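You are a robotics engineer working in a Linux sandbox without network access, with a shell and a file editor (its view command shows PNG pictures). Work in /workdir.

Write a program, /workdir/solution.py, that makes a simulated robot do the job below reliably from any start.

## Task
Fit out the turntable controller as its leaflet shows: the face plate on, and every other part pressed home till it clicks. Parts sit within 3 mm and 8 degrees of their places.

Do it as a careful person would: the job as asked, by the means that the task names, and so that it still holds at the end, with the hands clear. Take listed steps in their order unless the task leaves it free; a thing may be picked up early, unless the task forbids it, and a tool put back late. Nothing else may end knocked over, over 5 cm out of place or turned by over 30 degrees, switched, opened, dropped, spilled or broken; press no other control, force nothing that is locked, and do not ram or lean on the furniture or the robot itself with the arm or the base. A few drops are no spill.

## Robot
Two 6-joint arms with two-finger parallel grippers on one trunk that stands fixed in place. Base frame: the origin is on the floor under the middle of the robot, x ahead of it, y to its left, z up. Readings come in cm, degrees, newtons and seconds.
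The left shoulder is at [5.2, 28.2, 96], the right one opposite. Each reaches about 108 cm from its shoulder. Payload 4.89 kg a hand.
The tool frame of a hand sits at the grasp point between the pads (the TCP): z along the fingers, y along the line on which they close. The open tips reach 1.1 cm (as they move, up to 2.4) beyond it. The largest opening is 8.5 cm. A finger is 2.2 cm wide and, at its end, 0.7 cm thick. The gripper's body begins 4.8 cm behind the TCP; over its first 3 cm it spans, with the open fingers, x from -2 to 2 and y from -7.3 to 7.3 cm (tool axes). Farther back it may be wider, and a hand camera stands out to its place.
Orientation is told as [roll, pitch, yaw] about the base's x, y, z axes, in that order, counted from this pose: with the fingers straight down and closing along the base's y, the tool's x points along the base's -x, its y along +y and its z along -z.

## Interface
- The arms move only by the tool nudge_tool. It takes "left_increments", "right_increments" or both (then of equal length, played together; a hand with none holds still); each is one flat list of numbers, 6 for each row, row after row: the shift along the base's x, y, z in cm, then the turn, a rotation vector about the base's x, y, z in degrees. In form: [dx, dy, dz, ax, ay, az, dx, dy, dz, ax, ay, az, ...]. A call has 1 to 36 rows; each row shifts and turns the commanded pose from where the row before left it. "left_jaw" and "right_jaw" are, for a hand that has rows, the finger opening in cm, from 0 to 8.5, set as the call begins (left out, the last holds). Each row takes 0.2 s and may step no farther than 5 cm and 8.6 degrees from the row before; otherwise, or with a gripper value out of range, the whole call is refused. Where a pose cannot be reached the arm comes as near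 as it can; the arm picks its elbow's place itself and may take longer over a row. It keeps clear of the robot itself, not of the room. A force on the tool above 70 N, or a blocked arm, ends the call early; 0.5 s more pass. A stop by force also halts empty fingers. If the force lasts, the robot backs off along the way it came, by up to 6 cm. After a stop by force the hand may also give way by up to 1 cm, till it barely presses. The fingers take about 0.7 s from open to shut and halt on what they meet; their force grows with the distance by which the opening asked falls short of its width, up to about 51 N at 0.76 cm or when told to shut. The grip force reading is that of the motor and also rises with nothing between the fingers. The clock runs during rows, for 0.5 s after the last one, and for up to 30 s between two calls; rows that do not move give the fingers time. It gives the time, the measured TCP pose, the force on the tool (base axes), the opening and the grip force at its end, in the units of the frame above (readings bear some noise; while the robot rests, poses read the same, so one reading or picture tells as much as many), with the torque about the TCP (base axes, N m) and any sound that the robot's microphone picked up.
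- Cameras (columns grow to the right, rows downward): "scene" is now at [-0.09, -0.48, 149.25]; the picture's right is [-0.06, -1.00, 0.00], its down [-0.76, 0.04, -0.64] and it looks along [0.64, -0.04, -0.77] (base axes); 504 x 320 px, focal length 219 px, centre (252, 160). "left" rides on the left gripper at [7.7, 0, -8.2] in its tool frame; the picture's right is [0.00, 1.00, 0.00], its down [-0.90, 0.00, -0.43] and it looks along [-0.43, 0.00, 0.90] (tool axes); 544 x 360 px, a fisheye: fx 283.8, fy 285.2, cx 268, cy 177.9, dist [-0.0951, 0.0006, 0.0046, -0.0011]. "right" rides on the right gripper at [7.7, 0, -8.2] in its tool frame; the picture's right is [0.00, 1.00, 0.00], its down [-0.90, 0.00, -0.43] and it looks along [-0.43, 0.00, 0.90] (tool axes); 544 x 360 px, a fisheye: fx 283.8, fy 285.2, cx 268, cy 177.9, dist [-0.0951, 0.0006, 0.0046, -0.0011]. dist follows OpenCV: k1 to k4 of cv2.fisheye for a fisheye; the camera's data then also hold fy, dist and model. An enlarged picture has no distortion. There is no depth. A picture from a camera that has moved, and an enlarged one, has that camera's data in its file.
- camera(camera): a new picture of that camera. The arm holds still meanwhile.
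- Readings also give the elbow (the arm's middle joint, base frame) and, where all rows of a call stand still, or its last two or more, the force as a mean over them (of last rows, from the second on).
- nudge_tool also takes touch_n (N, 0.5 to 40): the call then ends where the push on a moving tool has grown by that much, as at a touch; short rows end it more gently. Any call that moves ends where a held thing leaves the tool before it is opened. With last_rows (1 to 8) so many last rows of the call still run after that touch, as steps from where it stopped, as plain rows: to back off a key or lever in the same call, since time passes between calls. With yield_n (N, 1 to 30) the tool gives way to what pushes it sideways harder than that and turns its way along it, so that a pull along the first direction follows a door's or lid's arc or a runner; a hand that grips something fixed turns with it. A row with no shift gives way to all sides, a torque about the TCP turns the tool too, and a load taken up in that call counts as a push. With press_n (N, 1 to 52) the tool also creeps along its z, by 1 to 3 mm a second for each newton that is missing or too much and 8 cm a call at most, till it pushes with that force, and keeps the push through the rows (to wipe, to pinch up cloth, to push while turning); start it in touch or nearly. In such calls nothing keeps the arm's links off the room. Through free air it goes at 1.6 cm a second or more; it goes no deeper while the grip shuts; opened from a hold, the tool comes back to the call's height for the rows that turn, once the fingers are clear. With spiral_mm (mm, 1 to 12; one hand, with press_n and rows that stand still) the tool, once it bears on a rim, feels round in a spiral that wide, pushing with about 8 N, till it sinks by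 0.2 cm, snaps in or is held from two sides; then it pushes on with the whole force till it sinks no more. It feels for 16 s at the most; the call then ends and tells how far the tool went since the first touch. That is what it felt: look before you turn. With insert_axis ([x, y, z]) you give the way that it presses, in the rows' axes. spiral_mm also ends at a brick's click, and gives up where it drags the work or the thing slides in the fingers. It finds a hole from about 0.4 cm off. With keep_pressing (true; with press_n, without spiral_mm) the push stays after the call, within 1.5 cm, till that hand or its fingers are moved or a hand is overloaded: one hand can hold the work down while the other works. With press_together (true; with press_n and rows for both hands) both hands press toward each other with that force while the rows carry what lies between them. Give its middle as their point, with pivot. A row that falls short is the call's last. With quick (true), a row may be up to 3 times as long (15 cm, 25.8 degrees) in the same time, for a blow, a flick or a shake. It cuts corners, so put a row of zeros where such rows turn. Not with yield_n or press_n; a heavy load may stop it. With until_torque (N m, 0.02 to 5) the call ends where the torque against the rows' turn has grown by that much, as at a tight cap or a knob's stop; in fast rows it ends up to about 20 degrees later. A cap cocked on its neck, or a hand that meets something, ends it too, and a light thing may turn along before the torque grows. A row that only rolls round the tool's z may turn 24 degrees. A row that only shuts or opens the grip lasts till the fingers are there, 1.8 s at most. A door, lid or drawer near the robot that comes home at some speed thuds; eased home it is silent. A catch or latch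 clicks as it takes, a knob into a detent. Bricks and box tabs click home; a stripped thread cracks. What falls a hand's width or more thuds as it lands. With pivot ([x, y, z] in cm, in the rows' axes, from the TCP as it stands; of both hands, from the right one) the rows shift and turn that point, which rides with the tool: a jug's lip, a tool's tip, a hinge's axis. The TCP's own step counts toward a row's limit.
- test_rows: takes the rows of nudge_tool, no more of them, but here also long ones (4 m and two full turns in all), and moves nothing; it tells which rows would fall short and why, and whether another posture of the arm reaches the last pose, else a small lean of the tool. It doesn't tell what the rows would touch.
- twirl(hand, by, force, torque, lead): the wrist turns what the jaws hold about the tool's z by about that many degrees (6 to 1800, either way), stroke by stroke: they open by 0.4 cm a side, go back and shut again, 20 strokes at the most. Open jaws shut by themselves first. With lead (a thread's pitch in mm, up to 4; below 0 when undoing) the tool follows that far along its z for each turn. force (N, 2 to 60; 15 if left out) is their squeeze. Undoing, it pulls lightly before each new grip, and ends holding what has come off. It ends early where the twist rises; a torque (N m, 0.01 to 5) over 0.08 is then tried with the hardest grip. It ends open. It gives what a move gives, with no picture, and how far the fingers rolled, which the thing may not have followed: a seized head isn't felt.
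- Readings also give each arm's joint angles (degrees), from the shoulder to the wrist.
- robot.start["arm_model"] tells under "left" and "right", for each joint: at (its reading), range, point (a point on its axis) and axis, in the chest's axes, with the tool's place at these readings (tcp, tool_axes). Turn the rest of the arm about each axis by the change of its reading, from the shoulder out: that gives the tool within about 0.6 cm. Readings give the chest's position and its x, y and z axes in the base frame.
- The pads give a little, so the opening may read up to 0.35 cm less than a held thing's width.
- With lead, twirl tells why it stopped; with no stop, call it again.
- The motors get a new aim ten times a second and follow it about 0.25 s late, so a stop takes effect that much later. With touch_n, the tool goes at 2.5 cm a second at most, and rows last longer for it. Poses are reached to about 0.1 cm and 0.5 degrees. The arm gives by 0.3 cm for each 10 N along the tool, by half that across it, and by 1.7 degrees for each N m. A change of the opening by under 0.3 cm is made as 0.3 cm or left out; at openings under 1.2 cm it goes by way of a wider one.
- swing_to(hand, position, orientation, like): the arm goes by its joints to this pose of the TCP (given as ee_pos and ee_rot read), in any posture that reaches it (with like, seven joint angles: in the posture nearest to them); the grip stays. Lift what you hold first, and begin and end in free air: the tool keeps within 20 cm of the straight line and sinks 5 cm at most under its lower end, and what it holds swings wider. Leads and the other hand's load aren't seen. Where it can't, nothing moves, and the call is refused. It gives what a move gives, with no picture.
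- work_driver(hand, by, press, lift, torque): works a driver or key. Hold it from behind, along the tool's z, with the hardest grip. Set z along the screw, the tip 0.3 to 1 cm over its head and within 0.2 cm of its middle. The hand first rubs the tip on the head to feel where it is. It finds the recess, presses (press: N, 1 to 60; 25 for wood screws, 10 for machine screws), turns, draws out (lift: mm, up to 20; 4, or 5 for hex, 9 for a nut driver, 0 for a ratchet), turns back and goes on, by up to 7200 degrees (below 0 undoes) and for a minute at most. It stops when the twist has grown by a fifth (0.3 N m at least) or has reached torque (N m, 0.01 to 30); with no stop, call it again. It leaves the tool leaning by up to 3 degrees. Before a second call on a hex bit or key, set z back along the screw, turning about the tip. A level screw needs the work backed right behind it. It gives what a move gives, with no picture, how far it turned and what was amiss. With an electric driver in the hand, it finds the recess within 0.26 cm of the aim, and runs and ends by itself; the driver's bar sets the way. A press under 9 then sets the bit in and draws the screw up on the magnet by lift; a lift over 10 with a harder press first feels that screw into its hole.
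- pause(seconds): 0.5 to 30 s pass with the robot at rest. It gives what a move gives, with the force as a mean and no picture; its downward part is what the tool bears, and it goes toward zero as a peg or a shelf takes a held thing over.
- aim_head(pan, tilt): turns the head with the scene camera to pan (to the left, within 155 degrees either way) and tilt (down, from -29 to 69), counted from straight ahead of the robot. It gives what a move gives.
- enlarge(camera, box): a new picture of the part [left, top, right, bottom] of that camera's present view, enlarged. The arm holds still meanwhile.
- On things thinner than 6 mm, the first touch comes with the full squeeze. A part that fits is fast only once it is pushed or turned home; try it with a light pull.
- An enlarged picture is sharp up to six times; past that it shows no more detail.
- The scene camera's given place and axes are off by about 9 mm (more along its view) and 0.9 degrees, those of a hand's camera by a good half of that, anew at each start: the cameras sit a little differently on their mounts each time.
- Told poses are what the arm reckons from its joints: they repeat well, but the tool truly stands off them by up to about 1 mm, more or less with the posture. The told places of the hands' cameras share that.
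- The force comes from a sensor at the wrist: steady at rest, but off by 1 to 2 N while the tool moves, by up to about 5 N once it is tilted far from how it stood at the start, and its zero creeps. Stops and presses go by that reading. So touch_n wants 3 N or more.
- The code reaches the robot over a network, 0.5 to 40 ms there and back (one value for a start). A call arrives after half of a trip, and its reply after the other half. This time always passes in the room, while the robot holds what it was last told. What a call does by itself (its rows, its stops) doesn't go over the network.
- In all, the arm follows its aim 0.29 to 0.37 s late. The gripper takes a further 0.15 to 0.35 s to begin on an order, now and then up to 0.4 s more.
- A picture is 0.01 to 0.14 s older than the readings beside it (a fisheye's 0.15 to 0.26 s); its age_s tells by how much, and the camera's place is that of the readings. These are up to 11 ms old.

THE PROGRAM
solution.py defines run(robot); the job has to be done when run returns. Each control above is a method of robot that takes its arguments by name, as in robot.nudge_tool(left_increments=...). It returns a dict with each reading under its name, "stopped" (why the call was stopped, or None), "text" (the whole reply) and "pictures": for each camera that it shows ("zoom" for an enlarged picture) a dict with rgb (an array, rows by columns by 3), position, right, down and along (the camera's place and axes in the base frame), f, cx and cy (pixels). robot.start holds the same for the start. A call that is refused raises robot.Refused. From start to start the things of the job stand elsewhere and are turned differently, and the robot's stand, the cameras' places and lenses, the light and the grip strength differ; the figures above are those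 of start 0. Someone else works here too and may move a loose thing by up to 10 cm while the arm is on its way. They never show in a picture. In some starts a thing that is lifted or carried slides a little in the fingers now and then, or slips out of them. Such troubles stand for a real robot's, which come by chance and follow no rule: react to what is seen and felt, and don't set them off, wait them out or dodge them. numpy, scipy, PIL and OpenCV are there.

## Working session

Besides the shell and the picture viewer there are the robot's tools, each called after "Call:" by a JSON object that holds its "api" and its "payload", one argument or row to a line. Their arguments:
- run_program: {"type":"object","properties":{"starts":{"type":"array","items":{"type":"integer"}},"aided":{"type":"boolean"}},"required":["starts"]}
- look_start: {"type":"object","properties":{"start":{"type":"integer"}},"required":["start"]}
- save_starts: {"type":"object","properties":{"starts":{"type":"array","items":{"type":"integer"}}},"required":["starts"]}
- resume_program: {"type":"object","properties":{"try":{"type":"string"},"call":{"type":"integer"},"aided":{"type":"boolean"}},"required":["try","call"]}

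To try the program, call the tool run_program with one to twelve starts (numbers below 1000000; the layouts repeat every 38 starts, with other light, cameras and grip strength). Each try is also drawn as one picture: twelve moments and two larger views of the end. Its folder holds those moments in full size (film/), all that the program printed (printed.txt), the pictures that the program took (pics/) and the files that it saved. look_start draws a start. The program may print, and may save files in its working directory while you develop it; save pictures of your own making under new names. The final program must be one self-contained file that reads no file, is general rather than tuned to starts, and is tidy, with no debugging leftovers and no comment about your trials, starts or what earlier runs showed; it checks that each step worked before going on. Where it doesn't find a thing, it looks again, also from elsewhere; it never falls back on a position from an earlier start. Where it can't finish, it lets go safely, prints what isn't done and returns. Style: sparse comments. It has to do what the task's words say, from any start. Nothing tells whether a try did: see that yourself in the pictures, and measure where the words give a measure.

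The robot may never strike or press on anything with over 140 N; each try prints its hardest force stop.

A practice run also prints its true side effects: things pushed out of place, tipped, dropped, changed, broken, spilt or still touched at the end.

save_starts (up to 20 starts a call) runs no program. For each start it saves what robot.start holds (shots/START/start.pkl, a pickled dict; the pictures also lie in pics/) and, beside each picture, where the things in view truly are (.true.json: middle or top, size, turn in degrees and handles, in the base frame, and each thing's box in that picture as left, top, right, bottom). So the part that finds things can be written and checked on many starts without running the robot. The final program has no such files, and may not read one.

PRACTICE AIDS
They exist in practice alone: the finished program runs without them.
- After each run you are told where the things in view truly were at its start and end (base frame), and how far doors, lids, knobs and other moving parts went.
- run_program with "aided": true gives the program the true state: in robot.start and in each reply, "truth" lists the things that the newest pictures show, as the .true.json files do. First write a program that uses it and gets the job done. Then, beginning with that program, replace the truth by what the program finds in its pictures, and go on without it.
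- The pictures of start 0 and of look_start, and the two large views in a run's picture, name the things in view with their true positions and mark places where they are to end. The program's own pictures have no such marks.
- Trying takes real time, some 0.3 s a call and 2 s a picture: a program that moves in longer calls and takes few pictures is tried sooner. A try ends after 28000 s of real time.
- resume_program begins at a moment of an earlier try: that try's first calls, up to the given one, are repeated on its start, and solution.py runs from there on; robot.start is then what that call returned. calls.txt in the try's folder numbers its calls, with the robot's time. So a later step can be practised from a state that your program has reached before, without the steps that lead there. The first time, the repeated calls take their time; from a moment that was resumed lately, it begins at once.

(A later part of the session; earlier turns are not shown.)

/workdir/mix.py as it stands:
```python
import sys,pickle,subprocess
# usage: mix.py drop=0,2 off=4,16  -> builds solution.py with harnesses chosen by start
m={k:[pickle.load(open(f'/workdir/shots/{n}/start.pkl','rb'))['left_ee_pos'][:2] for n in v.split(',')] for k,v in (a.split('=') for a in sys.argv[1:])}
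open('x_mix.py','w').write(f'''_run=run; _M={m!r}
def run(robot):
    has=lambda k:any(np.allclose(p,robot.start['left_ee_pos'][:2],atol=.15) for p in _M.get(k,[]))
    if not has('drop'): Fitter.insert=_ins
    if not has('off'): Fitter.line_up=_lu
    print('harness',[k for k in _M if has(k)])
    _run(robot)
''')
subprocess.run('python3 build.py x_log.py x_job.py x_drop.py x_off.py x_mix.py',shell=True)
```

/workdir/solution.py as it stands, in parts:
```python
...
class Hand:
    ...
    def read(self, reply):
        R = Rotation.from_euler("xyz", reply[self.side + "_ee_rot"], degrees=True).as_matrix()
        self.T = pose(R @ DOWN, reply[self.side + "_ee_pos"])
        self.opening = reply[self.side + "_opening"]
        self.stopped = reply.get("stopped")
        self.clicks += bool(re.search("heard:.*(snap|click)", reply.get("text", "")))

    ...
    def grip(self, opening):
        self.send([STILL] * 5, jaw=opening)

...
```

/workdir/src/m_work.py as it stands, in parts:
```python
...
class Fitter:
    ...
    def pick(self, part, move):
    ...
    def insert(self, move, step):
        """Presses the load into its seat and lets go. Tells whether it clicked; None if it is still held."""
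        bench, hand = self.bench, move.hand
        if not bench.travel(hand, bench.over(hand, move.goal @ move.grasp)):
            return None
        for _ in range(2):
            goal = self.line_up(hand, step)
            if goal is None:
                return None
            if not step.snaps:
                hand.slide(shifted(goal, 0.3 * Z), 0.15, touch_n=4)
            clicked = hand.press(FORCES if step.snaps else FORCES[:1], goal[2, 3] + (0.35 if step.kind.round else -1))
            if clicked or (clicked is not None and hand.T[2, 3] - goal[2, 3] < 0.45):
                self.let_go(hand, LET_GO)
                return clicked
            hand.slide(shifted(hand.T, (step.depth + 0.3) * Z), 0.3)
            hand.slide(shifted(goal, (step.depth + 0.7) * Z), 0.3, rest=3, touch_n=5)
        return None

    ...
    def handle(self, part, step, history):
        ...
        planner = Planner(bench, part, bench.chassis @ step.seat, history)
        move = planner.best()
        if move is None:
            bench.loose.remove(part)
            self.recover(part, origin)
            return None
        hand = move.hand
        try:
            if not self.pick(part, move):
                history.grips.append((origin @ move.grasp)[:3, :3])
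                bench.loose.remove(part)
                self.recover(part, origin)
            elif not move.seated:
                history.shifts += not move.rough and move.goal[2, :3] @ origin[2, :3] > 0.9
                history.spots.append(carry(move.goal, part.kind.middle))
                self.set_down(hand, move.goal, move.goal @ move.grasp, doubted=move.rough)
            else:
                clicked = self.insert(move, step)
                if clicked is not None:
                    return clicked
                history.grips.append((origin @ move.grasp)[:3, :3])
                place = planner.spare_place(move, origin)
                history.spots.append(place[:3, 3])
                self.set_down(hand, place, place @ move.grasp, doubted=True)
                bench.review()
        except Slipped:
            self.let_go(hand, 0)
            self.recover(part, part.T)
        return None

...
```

```bash
cd /workdir && cat src/l_plan.py src/e_arm.py
```

```text
# ---------------------------------------------------------------- planning a grasp

SHIFTS = np.array([(u, 0, s) for u in np.arange(-1.2, 1.21, 0.15) for s in np.arange(-0.6, 2.41, 0.1)])
LET_GO = 0.7


class Grip:
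    """One way of turning the hand to a part, with all the places where the fingers could then sit."""

    def __init__(self, kind, R, width):
        self.width = width
        ends = abs(R[2, 1]) > 0.5
        middle = kind.middle if ends else np.mean(kind.grip) * Z
        half = np.minimum(kind.size / 2, 1.6)
        if ends:
            face = [(x, y, 0) for x in spaced(-half[0], half[0], 0.15) for y in spaced(-half[1], half[1], 0.15)]
            points, cell = 0.7 * np.array(face), 0.008
        elif kind.round:
            points, cell = np.outer(spaced(*kind.grip, 0.05), Z) - middle, 0.065
        else:
            way = np.abs(np.cross(R[:, 1], Z))
            face = [a * way + z * Z for a in spaced(-half @ way, half @ way, 0.15) for z in spaced(*kind.grip, 0.15)]
            points, cell = np.array(face) - middle, 0.0225
        on_pad = (points @ R)[None] - SHIFTS[:, None]
        area = cell * ((np.abs(on_pad[..., 0]) < 1.0) & (on_pad[..., 2] < -0.03)).sum(1)
        useful = (area > 0.3) & (SHIFTS[:, 2] - ((kind.corners - middle) @ R[:, 2]).min() < 4.2)
        self.shifts = SHIFTS[useful]
        self.cost = 25 / np.minimum(area[useful], 3.5) + 3 * np.abs(self.shifts[:, 0])
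        self.G = pose(R, middle - tip_reach(width) * R[:, 2])

    def at(self, i):
        """The tool's pose in the part's frame."""
        return self.G @ pose(p=self.shifts[i])

    def gaps(self, boxes, T, room, enough):
        """For each place of the fingers, how far these boxes of the tool stay from the room with the part at T."""
        tool = T @ self.G
        return clearance(moved(boxes, tool), room, self.shifts @ tool[:3, :3].T, enough)

    def fingers(self, margin):
        return np.vstack([finger_boxes(self.width)[::4], finger_boxes(self.width + margin)])


def grips(kind, up, steepest=66):
    """The grips on a part that come from above; up is the base's z in the part's frame."""
    closings = [X, -X, Y, -Y]
    if kind.round:
        first = unit(np.cross(Z, up)) if abs(up[2]) < 0.99 else X
        closings = [turn(Z, a) @ first for a in range(0, 360, 15)]
    for y in closings + [Z, -Z]:
        width = kind.size[np.abs(y).argmax()]
        if abs(y @ up) < 0.75 and width < 7:
            for a in np.arange(0, 360, 7.5):
                z = turn(y, a) @ (X if abs(y[2]) > 0.5 else -Z)
                if angle(z, -up) < steepest:
                    yield np.column_stack([np.cross(y, z), y, z]), width


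def pinches(kind, T, R):
    """Where fingers turned by R meet a part at pose T on two roughly opposite spots: cost, tool pose and width."""
    cloud = (carry(T, kind.shape.rows[:, :3]) - carry(T, kind.middle)) @ R
    for u, depth in itertools.product(np.arange(-1.6, 1.7, 0.4), cloud[:, 2].min() + np.arange(0.6, 2.7, 0.25)):
        on = cloud[(np.abs(cloud[:, 0] - u) < 1.1) & (cloud[:, 2] < depth)]
        if len(on) < 10 or not 0.9 < np.ptp(on[:, 1]) < 7:
            continue
        low, high = on[:, 1].min(), on[:, 1].max()
        a, b = on[on[:, 1] < low + 0.2].mean(0), on[on[:, 1] > high - 0.2].mean(0)
        hold = min(depth - max(a[2], b[2]), 1.1 - max(abs(a[0] - u), abs(b[0] - u)), 0.7)
        if hold > 0.2 and angle(b - a, Y) < 35:
            place = np.array([u, (low + high) / 2, depth - tip_reach(high - low)])
            cost = angle(b - a, Y) + 12 / hold + 4 * np.hypot(*(a + b)[::2] / 2)
            yield cost, pose(R, carry(T, kind.middle) + R @ place), high - low


def sides(closing):
    """The sides that a part can be laid on while the fingers close along this line."""
    ways = [X, Y] if abs(closing[2]) > 0.5 else [np.cross(closing, Z)]
    return ways + [-way for way in ways]


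def tight(gap, least, easy, weight):
    """The cost of a narrow gap."""
    return np.where(gap < least, np.inf, weight * np.clip((easy - gap) / (easy - least), 0, 1) ** 2)


def way_out(T):
    """The steepest way up that doesn't drag the fingers across what lies between them."""
    return unit(Z - T[2, 1] * T[:3, 1])


class Move:
    """A hand takes a part by a grasp, with its fingers open by gape, and brings it to a goal pose."""

    def __init__(self, hand, grasp, width, gape, goal, seated=False, rough=False):
        self.hand, self.grasp, self.width, self.gape = hand, grasp, width, gape
        self.goal, self.seated, self.rough = goal, seated, rough


class History:
    """The grips that failed on a part, the spots where it was set down, and how often it was only shifted."""

    def __init__(self):
        self.grips, self.spots, self.shifts = [], [], 0

    def failures(self, R):
        return sum(np.linalg.norm(R - other) < 0.5 for other in self.grips)


class Planner:
    """Finds the move that brings a part to its seat, or else to a better position on the board."""

    def __init__(self, bench, part, seat, history):
        self.bench, self.part, self.kind, self.seat, self.history = bench, part, part.kind, seat, history
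        self.room = np.vstack([bench.ground(), bench.standing()])
        self.clutter = bench.clutter(part)
        self.up = part.T[2, :3]
        self.turns = list(grips(self.kind, self.up))
        self.taken, self.refused = {}, {hand: [] for hand in bench.hands}

    def best(self):
        """The cheapest move that the arm can make. Each stage is worked out only when its turn may have come."""
        def stage(penalty, moves, *arguments):
            yield penalty + 20, None
            yield from ((penalty + max(cost, 20), move) for cost, move in moves(*arguments))

        stands, detour = self.up[2] > 0.9, 130 + 120 * self.history.shifts
        stages = [stage(0, self.to_seat, 0, 16), stage(20, self.to_seat, 16, 39),
                  stage(detour if stands else 50, self.to_board, [Z]),
                  stage(detour + 60 * stands, self.to_board, None), stage(detour + 80, self.to_board, [-Z]),
                  stage(detour + 250, self.pluck)]
        moves = heapq.merge(*stages, key=lambda entry: entry[0])
        return next((move for _, move in moves if move and self.feasible(move)), None)

    def taking(self, n):
        """A grip, and for each place of the fingers the cost of taking the part so and the opening for that."""
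        if n not in self.taken:
            grip, T = Grip(self.kind, *self.turns[n]), self.part.T
            cost, gape = np.full(len(grip.shifts), np.inf), 0
            tool = T @ grip.G
            if len(cost) and any(Posture(hand.side, tool).ok for hand in self.bench.hands):
                base = grip.cost + tight(grip.gaps(HAND_BODY, T, self.room, 2), 0.5, 2, 15)
                base += tight(grip.gaps(HAND_BODY, T, self.clutter, 1), -2, 0.6, 150)
                base += 0.15 * angle(tool[:3, 2], -Z) + 25 * abs(tool[2, 1])
                base += 60 * self.history.failures(tool[:3, :3])
                costs = [base + extra + tight(grip.gaps(grip.fingers(margin), T, self.room, 0.5), 0.04, 0.35, 14)
                         + tight(grip.gaps(grip.fingers(margin), T, self.clutter, 0.6), -1.2, 0.5, 250)
                         for margin, extra in ((1.7, 0), (0.8, 10))]
                cost, gape = np.minimum(*costs), grip.width + np.where(costs[0] <= costs[1], 1.7, 0.8)
            self.taken[n] = grip, cost, gape
        return self.taken[n]

    def reaching(self, hand, T):
        """The cost of a hand's posture at pose T."""
        arm = Posture(hand.side, T)
        if not arm.ok or not Posture(hand.side, shifted(T, 9 * Z)).ok:
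            return np.inf
        return 0.3 * max(abs(arm.wrist[2]) - 140, 0) + max(28 - arm.stretch, arm.stretch - 78, 0)

    def hands_for(self, grasp):
        tool = self.part.T @ grasp
        for hand in self.bench.hands:
            cost = self.reaching(hand, tool)
            if cost < np.inf and clearance(body_boxes(hand.side, tool), self.room)[0] > 0.45:
                yield hand, cost + 12 * (hand is not self.bench.hand), Posture(hand.side, tool).wrist

    def to_seat(self, least, most):
        spins = range(0, 360, 15) if self.kind.round else (0,) if self.part.name == "face plate" else (0, 180)
        options, known = [], {}
        for n, (R, _) in enumerate(self.turns):
            lean = angle(R[:, 2], -Z)
            if not least <= lean < most or abs(R[2, 1]) > 0.5 or self.taking(n)[1].min(initial=np.inf) == np.inf:
                continue
            grip, taking, gape = self.taking(n)
            for goal in (self.seat @ pose(turn(Z, spin)) for spin in spins):
                key = tuple(np.round((goal @ grip.G)[:3].ravel(), 2) + 0.0)
                if key not in known:
                    known[key] = (tight(grip.gaps(grip.fingers(LET_GO), goal, self.room, 0.6), 0.1, 0.45, 20)
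                                  + tight(grip.gaps(HAND_BODY, goal, self.room, 2), 0.5, 2, 15))
                cost = taking + known[key] + 1.2 * lean if len(known[key]) == len(taking) else taking + np.inf
                i = cost.argmin()
                if cost[i] < np.inf:
                    options.append((cost[i], grip.at(i), grip.width, gape[i], goal))
        moves, best = [], np.inf
        for cost, grasp, width, gape, goal in sorted(options, key=lambda option: option[0]):
            if len(moves) > 40 and cost > best + 15:
                break
            for hand, effort, wrist in self.hands_for(grasp):
                effort += self.reaching(hand, goal @ grasp)
                effort += 0.02 * np.linalg.norm(wrist - Posture(hand.side, goal @ grasp).wrist)
                effort += 0.01 * np.linalg.norm(wrist - Posture(hand.side, hand.T).wrist)
                if effort < np.inf:
                    moves.append((cost + effort, Move(hand, grasp, width, gape, goal, seated=True)))
                    best = min(best, cost + effort)
        return sorted(moves, key=lambda entry: entry[0])

    def to_board(self, ups):
        """Moves that set the part down on a free spot, with one of these directions upward, or else on its side."""
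        floor, options = box((0, 0, -5), (200, 200, 10)), []
        for n, (R, _) in enumerate(self.turns):
            for up in ups or sides(R[:, 1]):
                lean = angle(R[:, 2], -up)
                if lean > 66 or self.taking(n)[1].min(initial=np.inf) == np.inf:
                    continue
                grip, taking, gape = self.taking(n)
                rest = pose(swing(up, Z))
                rest[:3, 3] = -carry(rest, self.kind.middle) * (1, 1, 0) - lowest(self.kind, rest) * Z
                squat = carry(rest, self.kind.corners)[:, 2].max() < min(self.kind.size[:2]) * 1.3
                cost = taking + 0.15 * lean + tight(grip.gaps(HAND_BODY, rest, floor, 2), 0.5, 2, 15)
                cost += tight(grip.gaps(grip.fingers(0)[:6], rest, floor, 0.5), -0.35 if squat else 0.03, 0.3, 22)
                i = cost.argmin()
                if cost[i] < np.inf:
                    options += [(cost[i] + effort, hand, grip.at(i), grip.width, gape[i], rest, wrist)
                                for hand, effort, wrist in self.hands_for(grip.at(i))]
        spots = self.free_spots() if options else []
        for cost, hand, grasp, width, gape, rest, wrist in sorted(options, key=lambda option: option[0])[:25]:
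            goals = []
            for dislike, spot in spots:
                for goal in (pose(turn(Z, yaw), spot) @ rest for yaw in range(0, 360, 20)):
                    arm = Posture(hand.side, goal @ grasp)
                    if arm.ok:
                        goals.append((dislike + 0.03 * np.linalg.norm(arm.wrist - wrist), goal))
            goals = (goal for _, goal in sorted(goals, key=lambda entry: entry[0]) if self.lands_clear(goal))
            goals = (goal for goal in goals if self.roomy(hand, goal @ grasp, width + 2) and self.can_go_on(goal))
            for _, goal in zip(range(2), goals):
                yield cost, Move(hand, grasp, width, gape, goal)

    def pluck(self):
        """Moves for a part that leaves no room for a proper grip: it is pinched anyhow and put on a free spot."""
        T, options = self.part.T, []
        for yaw, lean, roll in itertools.product(range(0, 360, 15), (0, 20, -20), (0, 20, -20)):
            R = upright(yaw, lean) @ turn(X, roll)
            extra = 0.3 * angle(R[:, 2], -Z) + 60 * self.history.failures(R)
            options += [(cost + extra, tool, width) for cost, tool, width in pinches(self.kind, T, R)]
        goals = [shifted(T, spot - (*self.part.point[:2], lowest(self.kind, T))) for _, spot in self.free_spots()]
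        goals, moves = list(filter(self.lands_clear, goals)), []
        for cost, tool, width in sorted(options, key=lambda option: option[0]):
            if len(moves) > 30:
                break
            gap = clearance(moved(finger_boxes(width + 0.5), tool), self.room, enough=0.5)[0]
            if gap < 0:
                continue
            grasp = inverse(T) @ tool
            for hand, effort, _ in self.hands_for(grasp):
                goal = next((goal for goal in goals if self.roomy(hand, goal @ grasp, width + 2)), None)
                if goal is not None:
                    move = Move(hand, grasp, width, width + 0.5 + gap, goal, rough=True)
                    moves.append((cost + effort + 40 * (0.5 - gap), move))
        return sorted(moves, key=lambda entry: entry[0])

    def spare_place(self, move, origin):
        """Where to stand a part that would not go in."""
        goals = filter(self.lands_clear, (pose(move.goal[:3, :3], spot) for _, spot in self.free_spots()))
        return next((T for T in goals if self.roomy(move.hand, T @ move.grasp, move.width + 2)), origin)

    def lands_clear(self, goal):
        corners = carry(inverse(self.bench.board) @ goal, self.kind.corners)
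        gap = clearance(part_boxes(self.kind, goal), np.vstack([self.clutter, self.room[2:]]))[0]
        return gap > 1 and (np.abs(corners[:, :2]) < np.array(BOARD_SIZE[:2]) / 2 - 0.5).all()

    def roomy(self, hand, T, opening):
        if self.reaching(hand, T) > 4:
            return False
        boxes = hand.boxes(T, opening)
        return clearance(boxes, self.clutter)[0] > 0.6 and clearance(boxes, self.room[2:])[0] > 1.2

    def can_go_on(self, goal):
        """Whether a part that is laid on its side there could next be taken from its top end, to be stood up."""
        if abs(goal[2, 2]) > 0.5:
            return True
        R = upright(np.degrees(np.arctan2(-goal[1, 2], -goal[0, 2])), -35)
        T = pose(R, carry(goal, self.kind.middle) - 2 * R[:, 2])
        return any(self.roomy(hand, T, self.kind.size[0] + 2) for hand in self.bench.hands)

    def free_spots(self):
        """Places on the board with room round them, and how ill each would serve."""
        bench = self.bench
        spots = carry(bench.board, [(x, y, 0) for x in range(-27, 28, 2) for y in range(-11, 12, 2)])
        others = np.vstack([bench.standing(), self.clutter])
        room = clearance(box((0, 0, 1.5), (0.1, 0.1, 1)), others, spots, 9) - min(self.kind.radius, 3)
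        base = min((hand.base for hand in bench.hands), key=lambda base: np.linalg.norm(base - self.seat[:3, 3]))
        far = np.linalg.norm((spots - base)[:, :2], axis=1)
        dislike = -3 * np.minimum(room, 5) + 0.5 * np.maximum(np.maximum(far - 82, 38 - far), 0)
        dislike += 0.08 * sum(np.linalg.norm(spots - end, axis=1) for end in (self.part.point, self.seat[:3, 3]))
        for used in self.history.spots:
            dislike += 12 * (np.linalg.norm((spots - used)[:, :2], axis=1) < 4.5)
        chosen = []
        for i in np.argsort(dislike):
            if room[i] > 1.5 and len(chosen) < 14 and all(np.linalg.norm(spots[i] - s) > 4.5 for _, s in chosen):
                chosen.append((dislike[i], spots[i]))
        return chosen

    def feasible(self, move):
        """Whether the arm stays clear on its way down to both ends, and can go from one to the other."""
        bench, hand = self.bench, move.hand
        take, put = self.part.T @ move.grasp, move.goal @ move.grasp
        ends, refused = np.stack([take, put])[:, :3, :3], self.refused[hand]
        if len(refused) > 12 or any(np.linalg.norm(ends - other) < 0.5 for other in refused):
            return False
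        rise = np.array([1.2, 3, 5.5])[:, None]
        for T, opening, way in ((take, move.gape, way_out(take)), (put, move.width + LET_GO, Z)):
            if clearance(body_boxes(hand.side, T), self.room, np.vstack([0 * Z, rise * way])).min() < 0.45:
                return False
            if clearance(moved(finger_boxes(opening), T), self.room, rise * way).min() < 0.05:
                return False
        above = [bench.over(hand, T, OPEN) for T in (take, shifted(put, 4 * Z))]
        across = next(bench.routes(hand, *above), None)
        there = next(bench.routes(hand, bench.over(hand, hand.T), above[0]), None)
        if across is None or there is None:
            return False
        bench.use(hand)
        there = next(bench.routes(hand, bench.over(hand, hand.T), above[0]), there)
        if hand.can(there + [take] * 3 + above[:1] * 3 + across + [put]):
            return True
        refused.append(ends)
        return False

# ---------------------------------------------------------------- the arms

DOWN = np.diag([-1.0, 1.0, -1.0])
MIRROR = np.diag([1.0, -1.0, 1.0, 1.0])
BASE = np.array([6.0, -42.0, 96.0])
UPPER, FORE, WRIST, SIDE, HAND = 42.5, 39.2, 10.0, 13.4, 24.2
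CAMERA = pose(np.array([[0, 1, 0], [-0.9029, 0, -0.4297], [-0.4297, 0, 0.9029]]).T, (7.7, 0, -8.15))
OPEN = 8.5


def tip_reach(opening):
    """How far the finger tips stand beyond the TCP."""
    return np.sqrt(5.75 ** 2 - (opening / 2 - 0.55) ** 2) - 3.3


def upright(yaw, lean=0.0):
    """Fingers down and the camera facing along yaw; a positive lean raises the camera."""
    return turn(Z, yaw) @ turn(Y, lean) @ DOWN


class Posture:
    """The joints that put a hand at pose T. The left arm mirrors the right one."""

    def __init__(self, side, T):
        flip = MIRROR if side == "left" else np.eye(4)
        T = flip @ T @ flip
        x, z = T[:3, 0], T[:3, 2]
        centre = T[:3, 3] - HAND * z - BASE
        self.pan = np.arctan2(centre[1], centre[0]) - np.arcsin(SIDE / max(np.hypot(*centre[:2]), SIDE))
        out = np.array([np.cos(self.pan), np.sin(self.pan), 0])
        across = np.array([-out[1], out[0], 0])
        pitch, bend = np.arctan2(z @ out, -z[2]), -np.arcsin(np.clip(z @ across, -1, 1))
        link = np.cos(pitch) * out + np.sin(pitch) * Z
        roll = np.arctan2(link @ T[:3, 1], -link @ x)
        self.wrist = np.degrees([pitch, bend, roll])
        far, high = centre @ out - WRIST * np.cos(pitch), centre[2] - WRIST * np.sin(pitch)
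        self.stretch = np.hypot(far, high)
        elbow = np.arccos(np.clip((self.stretch ** 2 - UPPER ** 2 - FORE ** 2) / (2 * UPPER * FORE), -1, 1))
        lift = np.arctan2(far, high) - np.arctan2(FORE * np.sin(elbow), UPPER + FORE * np.cos(elbow))
        self.ok = 18 < self.stretch < UPPER + FORE - 0.6 and abs(self.wrist[2]) < 170 and abs(self.wrist[1]) < 70
        joints = [UPPER * (np.sin(lift) * out + np.cos(lift) * Z), far * out + high * Z, centre]
        self.elbow, self.knuckle, self.centre = (carry(flip, BASE + j) for j in joints)
        self.across = flip[:3, :3] @ across


def pose_for(side, position, wrist):
    """The hand's pose at this position with the wrist's pitch, bend and roll as given."""
    flip = MIRROR if side == "left" else np.eye(4)
    local = turn(Y, -wrist[0]) @ turn(X, -wrist[1]) @ DOWN @ turn(Z, wrist[2])
    T = pose(DOWN, flip[:3, :3] @ position)
    for _ in range(6):
        T[:3, :3] = turn(Z, np.degrees(Posture("right", T).pan)) @ local
    return flip @ T @ flip


def glide(side, A, B, step=4.0, swivel=7.5):
    """Poses from A to B: a straight line, with the wrist's joints turning evenly."""
    a, b = Posture(side, A).wrist, Posture(side, B).wrist
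    n = max(np.linalg.norm(B[:3, 3] - A[:3, 3]) / step, np.linalg.norm(b - a) / swivel,
            np.linalg.norm(turn_between(A, B)) / swivel, 1)
    shares = np.linspace(0, 1, int(np.ceil(n)) + 1)[1:-1]
    return [pose_for(side, A[:3, 3] + s * (B[:3, 3] - A[:3, 3]), a + s * (b - a)) for s in shares] + [B]


def rows_along(start, poses):
    rows = []
    for T in poses:
        row = np.concatenate([T[:3, 3] - start[:3, 3], turn_between(start, T)])
        n = int(max(np.linalg.norm(row[:3]) / 4.8, np.linalg.norm(row[3:]) / 8.4)) + 1
        rows += [row / n] * n
        start = T
    return rows
```

```bash
cd /workdir && cat src/k_bench.py src/j_hand.py
```

```text
# ---------------------------------------------------------------- the bench

BENCH_HEIGHT = 75.0
HEADROOM, CARRYING_HEADROOM, MARGIN = 8.0, 1.0, 1.2
DETOURS = [(lift, 0) for lift in (0, 1, 2, 3, 4.5, 6, 9)]
DETOURS += [(5, 8), (16, 0), (12, 14), (10, -10), (22, 8), (22, 22), (20, -14)]


class GiveUp(Exception):
    pass


class Part:
    """A part: at first a coloured patch, after a close look a kind with a pose."""

    def __init__(self, colour, point, name=None, T=None):
        self.colour, self.point, self.name, self.T = colour, point, name, T

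    @property
    def kind(self):
        return KINDS[self.name]

    def put(self, T):
        self.T, self.point = T, carry(T, self.kind.middle)

    def boxes(self):
        if self.name:
            return part_boxes(self.kind, self.T)
        if self.colour == "white" and self.T is not None:
            return box(0.8 * Z, (21, 4.6, 1.6), self.T)
        return box(self.point, (3.4, 3.4, 3.6))


class Bench:
    """Where things are, and how the hands get about and look at them."""

    def __init__(self, robot):
        self.robot = robot
        self.hands = [Hand(robot, "right"), Hand(robot, "left")]
        self.hand = None
        self.board = self.chassis = self.leaflet = None
        self.assembly = CHASSIS
        self.fitted, self.loose, self.cloth = [], [], np.zeros((0, 15))
        self.rays = {}
        self.stations, self.record = [], {}

    @property
    def level(self):
        return self.board[2, 3]

    def ground(self):
        return np.vstack([between((-150, -60, -30), (150, 150, -BOARD_SIZE[2]), self.board),
                          box((0, 0, -5), (*BOARD_SIZE[:2], 10), self.board)])

    def standing(self):
        """What stands on the table and has to be kept clear of; beyond the board's ends nothing is known."""
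        boxes = [between((side * 51, y, 0), (side * 120, 70, top), self.board)
                 for side in (-1, 1) for y, top in ((-20, 9), (12, 27))]
        boxes.append(between((-51, 17, 0), (51, 60, 27), self.board) if self.leaflet is None
                     else leaflet_boxes(self.leaflet))
        if self.chassis is not None:
            boxes += [chassis_boxes(self.chassis)] + [moved(part.boxes(), self.chassis) for part in self.fitted]
        return np.vstack(boxes)

    def clutter(self, but=None):
        return np.vstack([self.cloth] + [part.boxes() for part in self.loose if part is not but])

    def airspace(self, low=False):
        """What a travelling hand has to stay out of."""
        top = CARRYING_HEADROOM if low else HEADROOM
        return np.vstack([self.standing(), self.clutter(), between((-150, -60, -30), (150, 150, top), self.board)])

    def on_chassis(self, point, margin=0.0):
        return (np.abs(carry(inverse(self.chassis), point)[:2]) < np.add((10.5, 7.2), margin)).all()

    def screens(self):
        """The solids that can hide a loose part."""
        solids = [] if self.leaflet is None else as_solids(leaflet_boxes(self.leaflet))
        return solids + ([] if self.chassis is None else self.assembly.placed(self.chassis))

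    # -- getting about

    def routes(self, hand, start, goal):
        """Clear ways between two poses in free air, the shortest first. A load is carried low and slowly."""
        room, opening, step = (self.airspace(True), None, 1.6) if hand.load else (self.airspace(), OPEN, 4)

        def gap(T):
            return clearance(hand.boxes(T, opening), room)[0] if Posture(hand.side, T).ok else -9

        need = min(MARGIN, max(gap(start), -0.5), gap(goal)) - 0.3
        top = max(start[2, 3], goal[2, 3])
        ways = [[pose(T[:3, :3], (*(T[:2, 3] + inward * unit(hand.base[:2] - T[:2, 3])), top + lift))
                 for T in (start, goal)] for lift, inward in DETOURS]
        for way in [[]] + ways:
            stops = [start] + way + [goal]
            poses = [T for a, b in zip(stops, stops[1:]) for T in glide(hand.side, a, b, step)]
            if need > -1 and all(gap(T) >= need for T in poses):
                yield poses

    def over(self, hand, T, opening=None):
        """Pose T, raised till the hand is free to travel."""
        lifts = np.outer(np.arange(0, 14, 0.2), Z)
        gaps = clearance(hand.boxes(T, opening), self.airspace(bool(hand.load)), lifts, MARGIN)
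        return shifted(T, lifts[gaps.argmax()])

    def travel(self, hand, goal, jaw=None):
        """Brings a hand to a pose in free air; tells whether it got there."""
        up = self.over(hand, hand.T)
        if up[2, 3] - hand.T[2, 3] > 0.3 and not hand.slide(up):
            return False
        routes = zip(range(4), self.routes(hand, hand.T, goal))
        poses = next((poses for _, poses in routes if hand.can(poses)), None)
        if poses is None or not hand.send(rows_along(hand.T, poses) + [STILL] * 3, jaw):
            return False
        return np.linalg.norm(hand.T[:3, 3] - goal[:3, 3]) < 1 and np.linalg.norm(turn_between(hand.T, goal)) < 4

    def rest_pose(self, hand):
        for yaw in np.array([15, 45, 75]) * np.sign(hand.base[1]):
            T = pose(upright(yaw), hand.base + turn(Z, yaw) @ (40, 0, 18))
            if self.board is None or (np.abs(carry(inverse(self.board), T[:3, 3])[:2]) > (43, 30)).any():
                break
        return T

    def park(self, hand):
        goal = self.rest_pose(hand)
        if not hand.parked and np.linalg.norm(goal - hand.T) > 1 and not self.travel(hand, goal):
            self.withdraw(hand)
        hand.parked = True

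    def withdraw(self, hand):
        """Straight up and back to the rest pose, with no need of a map."""
        goal = self.rest_pose(hand)
        back = 0.2 * (goal[:3, 3] - hand.T[:3, 3]) * (1, 1, 0)
        low = shifted(hand.T, np.clip(goal[2, 3] - hand.T[2, 3], 0, 8) * Z)
        high = pose(hand.T[:3, :3], (*(hand.T[:3, 3] + back)[:2], goal[2, 3]))
        hand.send(rows_along(hand.T, [low, high] + glide(hand.side, high, goal)))

    def use(self, hand):
        """Makes this the working hand, with the other one out of its way."""
        for other in self.hands:
            if other is not hand:
                self.park(other)
        self.hand = hand
        if not hand.calibrated and self.chassis is not None:
            hand.calibrated = True
            self.calibrate(hand)

    # -- looking

    def viewpoints(self, hand, point, radius, distance):
        for yaw in range(0, 360, 30):
            for lean in (35, 22, 8, -8, -24):
                R = upright(yaw, lean)
                for off in (20, 5, -10) if radius < distance / 4 else (9,):
                    ray = R @ CAMERA[:3, :3] @ turn(X, off) @ Z
                    T = pose(R, point - distance * ray - R @ CAMERA[:3, 3])
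                    arm = Posture(hand.side, T)
                    if arm.ok and angle(ray, -Z) < 52:
                        yield T, ray, arm.wrist

    def look(self, point, radius, distance, dislike, hands=None):
        """A view of a point from the reachable pose that dislike(pose, ray) rates lowest, or None."""
        choices = []
        for hand in hands or self.hands:
            now = Posture(hand.side, hand.T).wrist
            extra = 0 if hand is self.hand else 25 + 0.1 * np.linalg.norm(point - hand.base)
            choices += [(dislike(T, ray) + 0.1 * np.linalg.norm(wrist - now) + extra, hand, T, ray)
                        for T, ray, wrist in self.viewpoints(hand, point, radius, distance)]
        room, screens, refused = self.airspace(), self.screens(), {hand: [] for hand in self.hands}
        corners = point + 0.25 * radius * np.array([Z, X, -X, Y, -Y]) * (1, 1, 0)
        for _, hand, T, ray in sorted(choices, key=lambda choice: choice[0]):
            wrist = carry(T, -HAND * Z)
            if len(refused[hand]) > 5 or any(np.linalg.norm(wrist - other) < 7 for other in refused[hand]):
                continue
            if clearance(hand.boxes(T, OPEN), room)[0] < 0.8:
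                continue
            if radius < 10 and hidden(corners, point - distance * ray, screens).mean() > 0.3:
                continue
            self.use(hand)
            if self.travel(hand, T, None if hand.load else OPEN):
                view = hand.photo(point, radius)
                if radius > 10:
                    view.cast = hand.cast = colour_cast(view, self.board)
                return view
            refused[hand].append(wrist)
        return None

    def overview(self, x, y, hands=None):
        """A wide view of a place on the board, from a direction unlike the earlier ones."""
        rays = self.rays.setdefault((x, y), [])
        view = self.look(carry(self.board, (x, y, 0)), 20, 42, fresh(rays, 14, 25), hands)
        if view:
            rays.append(view.T[:3, 2])
        return view

    def find_board(self):
        best = board_in_scene(self.robot.start["pictures"]["scene"], BENCH_HEIGHT)
        for hand in self.hands:
            self.withdraw(hand)
        for pan in (None, 0, -35, 35, -70, 70):
            if best[0] < (4 if pan is None else 25):
                break
            if pan is not None:
                self.robot.aim_head(pan=pan, tilt=52)
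            picture = self.robot.camera(camera="scene")["pictures"]["scene"]
            best = min(best, board_in_scene(picture, BENCH_HEIGHT), key=lambda fit: fit[0])
        if best[0] > 35:
            raise GiveUp("the work board was not found")
        self.board = facing_away(best[1])

    def find_chassis(self, hands=None):
        for x, y in ((0, 0), (0, 0), (-14, 0), (14, 0), (0, 8), (0, -8)):
            view = self.overview(x, y, hands)
            found = view and find_chassis(self.assembly, [view], self.board)
            if found is not None:
                self.chassis = pose(turn(Z, heading(found)), found[:3, 3])
                return
        raise GiveUp("the chassis was not found")

    def calibrate(self, hand):
        """Finds how the hand's camera sits on its mount, by looking at the chassis from several sides."""
        for _ in range(3):
            middle, poses, views = carry(self.chassis, PCB * Z), [], []

            def dislike(T, ray):
                spin = min([np.linalg.norm(turn_between(T, U)) for U in poses] + [70])
                spread = min([angle(ray, middle - view.eye) for view in views] + [50])
                return max(angle(ray, -Z), 42 if views else 15) - 0.3 * spin - spread

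            for _ in range(5):
                view = self.look(middle, 11, 27, dislike, [hand])
                if view:
                    poses.append(hand.T)
                    views.append(view)
            correction, chassis, misfit = calibration(self.assembly, views, self.chassis)
            if misfit < 0.04:
                hand.correction, self.chassis = correction, pose(turn(Z, heading(chassis)), chassis[:3, 3])
                self.board[2, 3] = chassis[2, 3]
                return
            self.find_chassis([hand])

    def survey(self, wide=False):
        """Maps the board, the leaflet and the cloth, and notes every patch that may be a loose part."""
        end = 29 if wide else 22
        views = [self.overview(x, y) for x, y in ((-end, -4), (-end, 14), (0, 14), (0, -4), (end, -4), (end, 14))]
        views = [view for view in views if view]
        self.board = find_board(views, self.board)
        leaflet = find_leaflet(views, self.board)
        self.leaflet = self.leaflet if leaflet is None else leaflet
        for view in views:
            view.blockers += self.screens()
        self.cloth = cloth_boxes(views, self.board)
        known, self.loose = [part for part in self.loose if part.name], []
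        for colour, point, T in sightings(views, self.board, end + 21):
            same = [p for p in known if p.colour == colour and np.linalg.norm(p.point - point) < 1.2]
            self.loose.append(same[0] if same else Part(colour, point, T=T))
            known = [p for p in known if p not in same[:1]]

    def review(self, cover=()):
        """Views of the chassis from the same three stations each time; brings its pose up to date.

        cover: solids on the chassis that may hide some of it.
        """
        shape = copy.copy(self.assembly)
        shape.solids = shape.solids + list(cover)
        for _ in range(3):
            middle, views, rays = carry(self.chassis, RIM * Z), {}, []
            for n, (hand, T) in enumerate(self.stations):
                self.use(hand)
                if self.travel(hand, T, OPEN):
                    views[n] = hand.photo(middle, 12)
            while len(self.stations) < 3 and len(rays) < 4:
                view = self.look(middle, 12, 27, fresh(rays, 24, 48), [hand for hand, _ in self.stations[:1]])
                rays.append(unit(middle - view.eye) if view else Z)
                if view:
                    views[len(self.stations)] = view
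                    self.stations.append((view.hand, view.hand.T))
            T, _ = firm_match(shape, self.chassis, list(views.values()), 0.3, CHASSIS_GIVE, 0.5)
            fits = [match(shape, T, [view], (0.12, 0.07, 0.04, 0.03), (0.2, 0.5)) for view in views.values()]
            if len(fits) > 1 and np.mean([support for _, support in fits]) > 0.47:
                self.chassis = pose(turn(Z, heading(T)), T[:3, 3])
                for view, (seen, _) in zip(views.values(), fits):
                    view.T, view.chassis = self.chassis @ inverse(seen) @ view.T, self.chassis
                    view.blockers += self.assembly.placed(self.chassis)
                return views
            self.find_chassis()
            self.stations, self.record = [], {}
        raise GiveUp("the chassis cannot be seen well")

    def search_chassis(self, name, views, guesses):
        """Finds a part that has fallen on the chassis, by what has changed there since the last record."""
        for n in views.keys() & self.record.keys():
            views[n].news = changes(self.record[n], views[n])
        views = [view for view in views.values() if view.news is not None]
        point = fallen_at(KINDS[name].colour, views, self.chassis)
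        if point is None:
            return False
        part = Part(KINDS[name].colour, point)
        self.loose.insert(0, part)
        if name != "face plate" and point[2] < self.level + PCB:
            return self.inspect(part)
        views += self.close_ups(point, KINDS[name].radius)
        levels = self.level + PCB * (name != "face plate"), self.level + 5.2
        readings = read_part([name], views, point, levels, guesses)
        if not readings:
            self.loose.pop(0)
            return False
        part.name = name
        part.put(readings[0][2])
        return True

    def close_ups(self, point, size):
        rays = []
        for _ in range(3):
            view = self.look(point, size + 2.5, 22 if size < 5 else 28, fresh(rays, 15, 45))
            if view:
                rays.append(unit(point - view.eye))
                view.news = np.zeros(view.rgb.shape[:2], np.uint8)
                view.blockers += self.screens()
                yield view

    def inspect(self, part):
        """Looks closely at a part till its kind and pose are plain. If it isn't there, it is struck off."""
        names = [name for name in KINDS if KINDS[name].colour == part.colour]
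        plate = part.colour == "white"
        views, rays, readings, sure = [], [], [], False
        while len(rays) < 4 and not sure:
            view = self.look(part.point, *((12.5, 28) if plate else (4.5, 22)), fresh(rays, 15, 45))
            if view is None:
                break
            rays.append(unit(part.point - view.eye))
            if not plate:
                outline = outline_near(view, part.colour, part.point, 2.0)
                if outline is None and len(rays) > len(views) + 1:
                    break
                if outline is None:
                    continue
                if not views:
                    part.point = view.on_level(cv2.convexHull(outline)[:, 0].mean(0), part.point[2])
            views.append(view)
            if len(views) > 1:
                levels = (self.level - BOARD_SIZE[2], self.level)
                readings = read_plate(views, part.T) if plate else read_part(names, views, part.point, levels)
                sure = bool(readings) and readings[0][0] > 0.25 and lead(readings) > (0.02 if plate else 0.1)
        if readings and readings[0][0] > (0.4 if plate else 0.03):
            part.name = readings[0][1]
            part.put(readings[0][2])
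            self.loose = [p for p in self.loose if p is part or p.colour != part.colour
                          or np.linalg.norm(p.point - part.point) > 0.8 * part.kind.radius]
            return True
        self.loose.remove(part)
        return False


def fresh(rays, slant, spread):
    """Rates a first view by how steep it is, later ones by how far they are from the earlier rays."""
    def dislike(_, ray):
        if not rays:
            return 1.5 * max(angle(ray, -Z), slant)
        return -1.5 * min(spread, *(angle(ray, other) for other in rays)) + max(angle(ray, -Z) - spread, 0) / 2
    return dislike


def lead(readings):
    """By how much the best reading beats the best one that tells another story."""
    score, name, T = readings[0]
    rivals = [s for s, other, U in readings[1:]
              if other != name or name == "face plate" or apart(KINDS[name], T[:3, :3], U[:3, :3]) > 20]
    return score - max(rivals, default=-1)

# ---------------------------------------------------------------- working a hand

STILL = np.zeros(6)


class Slipped(Exception):
    """What a hand held has left its fingers."""


class Hand:
    """One arm with its gripper and camera."""

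    def __init__(self, robot, side):
        self.robot, self.side = robot, side
        self.base = BASE * (1, -1 if side == "left" else 1, 1)
        self.lens = robot.start["pictures"][side]
        self.correction, self.cast = np.eye(4), np.zeros(2)
        self.calibrated = self.parked = False
        self.load = None
        self.clicks = 0
        self.read(robot.start)

    def read(self, reply):
        R = Rotation.from_euler("xyz", reply[self.side + "_ee_rot"], degrees=True).as_matrix()
        self.T = pose(R @ DOWN, reply[self.side + "_ee_pos"])
        self.opening = reply[self.side + "_opening"]
        self.stopped = reply.get("stopped")
        self.clicks += bool(re.search("heard:.*(snap|click)", reply.get("text", "")))

    def send(self, rows, jaw=None, **options):
        """Plays rows; tells whether they ran to their end."""
        self.parked = False
        if jaw is not None:
            options[self.side + "_jaw"] = float(np.clip(jaw, 0, OPEN))
        for i in range(0, len(rows), 36):
            options[self.side + "_increments"] = np.ravel(rows[i:i + 36]).tolist()
            self.read(self.robot.nudge_tool(**options))
            if self.load and (self.opening < 0.6 or "left the tool" in str(self.stopped)):
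                raise Slipped
            if self.stopped:
                return False
        return True

    def can(self, poses):
        """Asks the robot whether the arm can follow these poses."""
        stops = [self.T] + poses[len(poses) % 3:-1:3][-34:] + poses[-1:]
        rows = [[*(B[:3, 3] - A[:3, 3]), *turn_between(A, B)] for A, B in zip(stops, stops[1:])]
        try:
            return "short" not in self.robot.test_rows(**{self.side + "_increments": np.ravel(rows).tolist()})["text"]
        except self.robot.Refused:
            return True

    def slide(self, T, step=3.0, rest=0, **options):
        """Goes to T in a straight line, in rows of about so many cm."""
        row = np.concatenate([T[:3, 3] - self.T[:3, 3], turn_between(self.T, T)])
        n = int(max(np.linalg.norm(row[:3]) / step, np.linalg.norm(row[3:]) / 5)) + 1
        return self.send([row / n] * n + [STILL] * rest, **options)

    def settle(self, T, within):
        """Works off what the arm is short of pose T, sideways and in its turn."""
        for _ in range(3):
            if np.linalg.norm((T - self.T)[:2, 3]) < within and np.linalg.norm(turn_between(self.T, T)) < 1.2:
                break
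            self.slide(T, 1.0, rest=1)

    def grip(self, opening):
        self.send([STILL] * 5, jaw=opening)

    def bear(self, force, **options):
        """Pushes down with this force; gives how far the hand sank."""
        height = self.T[2, 3]
        self.send([STILL] * (6 if 3 < force < 50 else 9), press_n=force, insert_axis=[0, 0, -1], **options)
        return height - self.T[2, 3]

    def press(self, forces, rim=np.inf):
        """Pushes down, harder step by step, till there is a click, and eases off.

        A load that sticks above the height rim feels round for its hole.
        Tells whether it clicked; None if it found no hole.
        """
        clicks, lost = self.clicks, False
        for n, force in enumerate(forces):
            sticks = self.bear(force) < 0.08 and self.T[2, 3] > rim
            if n == 1 and sticks and self.clicks == clicks:
                lost = self.bear(force, spiral_mm=4) < 0.12 and "sank" not in str(self.stopped)
            if lost or self.clicks > clicks:
                break
        self.bear(3)
        return self.clicks > clicks or (None if lost else False)

    def boxes(self, T, opening=None):
        """The room that the hand takes at pose T, with what it holds."""
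        boxes = [body_boxes(self.side, T), moved(finger_boxes(self.opening if opening is None else opening), T)]
        return np.vstack(boxes + ([part_boxes(self.load.kind, T @ self.load.T)] if self.load else []))

    def photo(self, point, radius, blockers=()):
        """An enlarged picture of so many cm round a point."""
        q, lens = carry(inverse(self.T @ CAMERA @ self.correction), point), self.lens
        off = np.arctan2(np.hypot(*q[:2]), q[2])
        off *= np.polyval([*lens["dist"][::-1], 1], off ** 2)
        middle = (lens["cx"], lens["cy"]) + off * unit(q[:2]) * (lens["f"], lens["fy"])
        half, size = lens["f"] * np.arctan2(radius, np.linalg.norm(q)), np.array(lens["rgb"].shape[1::-1])
        middle = np.clip(middle, 0.3 * half, size - 0.3 * half)
        corners = np.concatenate([np.maximum(middle - half, 0), np.minimum(middle + half, size)])
        picture = self.robot.enlarge(camera=self.side, box=corners.tolist())["pictures"]["zoom"]
        own = as_solids(moved(np.vstack([finger_boxes(self.opening), HAND_BODY[:1]]), self.T))
        view = View(picture, self.correction, own + list(blockers), self.cast)
        view.hand = self
        return view
```

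```bash
cd /workdir && cp -r src src_v4 && python3 - <<'E'
p='src/m_work.py'; s=open(p).read()
def sub(a,b):
    global s
    assert s.count(a)==1,a
    s=s.replace(a,b)
sub("""            if not self.pick(part, move):
""","""            if not self.pick(part, move):
                print(f"The {step.name} was not gripped; looking for it again.")
""")
sub("""                    return clicked
                history.grips""","""                    return clicked
                print(f"The {step.name} did not go in; setting it down for a new grip.")
                history.grips""")
sub("""        except Slipped:
""","""        except Slipped:
            print(f"The {step.name} slipped out of the fingers; looking for it.")
""")
open(p,'w').write(s)
E
python3 mix.py drop=0,2,3,4 && python3 -c "import ast;ast.parse(open('solution.py').read())" && cat tr.py meas.py && head -3 e021.txt
```

```text
from lg import *
def trace(r,a=0,b=10**9,moves=True):
    for e in r.log:
        if not a<=e[1]<=b: continue
        if e[0]=='move':
            if moves or (e[10] and 'touch_n' not in e[5]) or any('heard' in l for l in e[11]):
                ex=[l[:60] if l.startswith('heard') else l.split('): ')[-1][:34] for l in e[11]]
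                print(f"{e[1]} {e[2]:.0f} {e[3][0]}{e[4]}",' '.join(f'{k.split("_")[-1] if "jaw" in k else k}={round(v,2) if isinstance(v,float) else v}' for k,v in e[5].items() if k!='insert_axis'),np.array(e[6]).round(2),np.array(e[7]).round(0),'F',np.array(e[8]).round(0),'w',e[9],*ex)
        elif e[0]=='note':
            if e[3]=='plan':
                m=e[6]; T=e[5]
                print(f"{e[1]} PLAN {e[4]} at",T[:3,3].round(1),'tilt %.0f'%angle(T[:3,2],Z),m and (m['hand'],'lean %.0f/%.0f'%(angle((T@m['grasp'])[:3,2],-Z),angle((m['goal']@m['grasp'])[:3,2],-Z)),'w %.1f'%m['width'],'gape %.1f'%m['gape'],'seat' if m['seated'] else 'PLUCK' if m.get('rough') else 'board %.0f'%angle(m['goal'][:3,2],Z),m['goal'][:3,3].round(1)),'cpu %.1f'%e[7])
            elif e[3]=='map': print(e[1],'MAP',len(e[8]),[(p['colour'][:3],*p['point'][:2].round(0).astype(int).tolist()) for p in e[8][:0]])
            elif e[3] in('review','truth','load','short'): pass
            elif e[3]=='search': print(e[1],'SEARCH',e[4],e[8])
            else: print(e[1],'NOTE',*[x.round(2) if isinstance(x,np.ndarray) else x for x in e[3:]])
        elif e[3]=='firm_match':
            if moves: print(f"{e[1]}   match {e[4][0]}",(to6(pose(e[5][0][:3,:3]@e[4][1][:3,:3].T,e[5][0][:3,3]-e[4][1][:3,3]))).round(2),'%.2f'%e[5][1])
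        elif e[3] in('read_part','read_plate'):
            R=e[5]
            if moves and R: print(f"{e[1]}   read {R[0][1]} sc {R[0][0]:.2f} lead {lead(R):.2f} tilt {angle(R[0][2][:3,2],Z):.0f}",carry(R[0][2],KINDS[R[0][1]].middle).round(2))
        elif e[3]=='inspect': (moves or e[5]) and print(e[6],e[1],'inspect',e[4][1]['colour'],e[4][1]['point'].round(1),e[5])
        elif e[3] in('check_chassis','check_load','overlap','sightings','find_leaflet','board_in_scene','find_chassis'):
            if moves and e[3]=='overlap': print(e[1],'  overlap %.2f'%e[5])
        elif e[3]=='calibration': print(e[1],'calib',to6(e[5][0]).round(2),'%.3f'%e[5][2])
        elif moves or e[5] is False or e[3] in('recover','push') or (e[5] is None and e[3]!='set_down') or isinstance(e[5],str): print(e[6],e[1],e[3],e[5] if not isinstance(e[5],(np.ndarray,list,dict)) else '')
if __name__=='__main__':
    r=Run(sys.argv[1])
    if len(sys.argv)>2: trace(r,int(sys.argv[2]),int(sys.argv[3]))
    else: trace(r,moves=False)
# meas.py FILE: each line = start, chassis x y yaw, then x y z yaw for plate relay fuse fuse short long timer cap knob knob lens
from dev import *
import sys
names=['face plate','relay','fuse carrier','fuse carrier','short plug','long plug','timer','capacitor','knob','knob','lens']
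for l in open(sys.argv[1]):
    v=np.array(l.replace(',',' ').split(),float); C=pose(turn(Z,v[3]),(v[1],v[2],74.9)); P=v[4:].reshape(11,4); w=[]; used=set()
    for n,p in zip(names,P):
        q=carry(inverse(C),p[:3]); s=min((s for s in LEAFLET if s.name==n),key=lambda s:np.linalg.norm(s.seat[:3,3]-q)); used.add(id(s))
        e=q-carry(s.seat,s.kind.middle); per=360 if n=='face plate' else 180
        w.append((np.hypot(*e[:2]),abs(e[2]),0 if s.kind.round else abs((p[3]-v[3]+per/2)%per-per/2)))
    print(int(v[0]),len(used),'seats; worst aside %.2f cm, height %.2f cm, turn %.0f deg'%tuple(np.max(w,0)))
1040 64.7 -11.1 40 67.8 -14.5 79.0 40 56.1 -12.4 79.8 41 66.9 -3.2 78.9 -139 63.4 -6.1 78.9 -139 58.8 -15.5 78.9 -140 62.8 -12.2 78.9 41 68.3 -7.5 79.2 -140 59.8 -9.2 79.7 0 63.0 -18.6 80.7 0 67.4 -14.8 80.7 0 72.4 -10.5 80.6 0
1044 75.1 -4.9 -46 71.8 -8.1 79.0 -46 73.3 3.6 79.8 -46 83.1 -6.6 78.9 135 79.9 -3.3 78.9 134 70.3 0.7 78.9 134 73.9 -3.0 78.9 134 78.8 -8.2 79.2 -45 76.5 0.1 79.7 0 67.5 -3.6 80.7 0 71.5 -7.8 80.7 0 76.1 -12.6 80.6 0
1045 76.2 3.7 139 79.2 7.1 79.0 139 78.7 -4.7 79.8 139 71.5 1.6 78.9 140 68.0 4.7 78.9 140 81.5 -1.4 78.9 -41 77.6 1.9 78.9 -40 72.1 6.6 79.2 140 75.1 -1.5 79.7 0 79.5 6.9 80.7 0 83.9 3.1 80.7 0 74.5 11.2 80.6 0
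```

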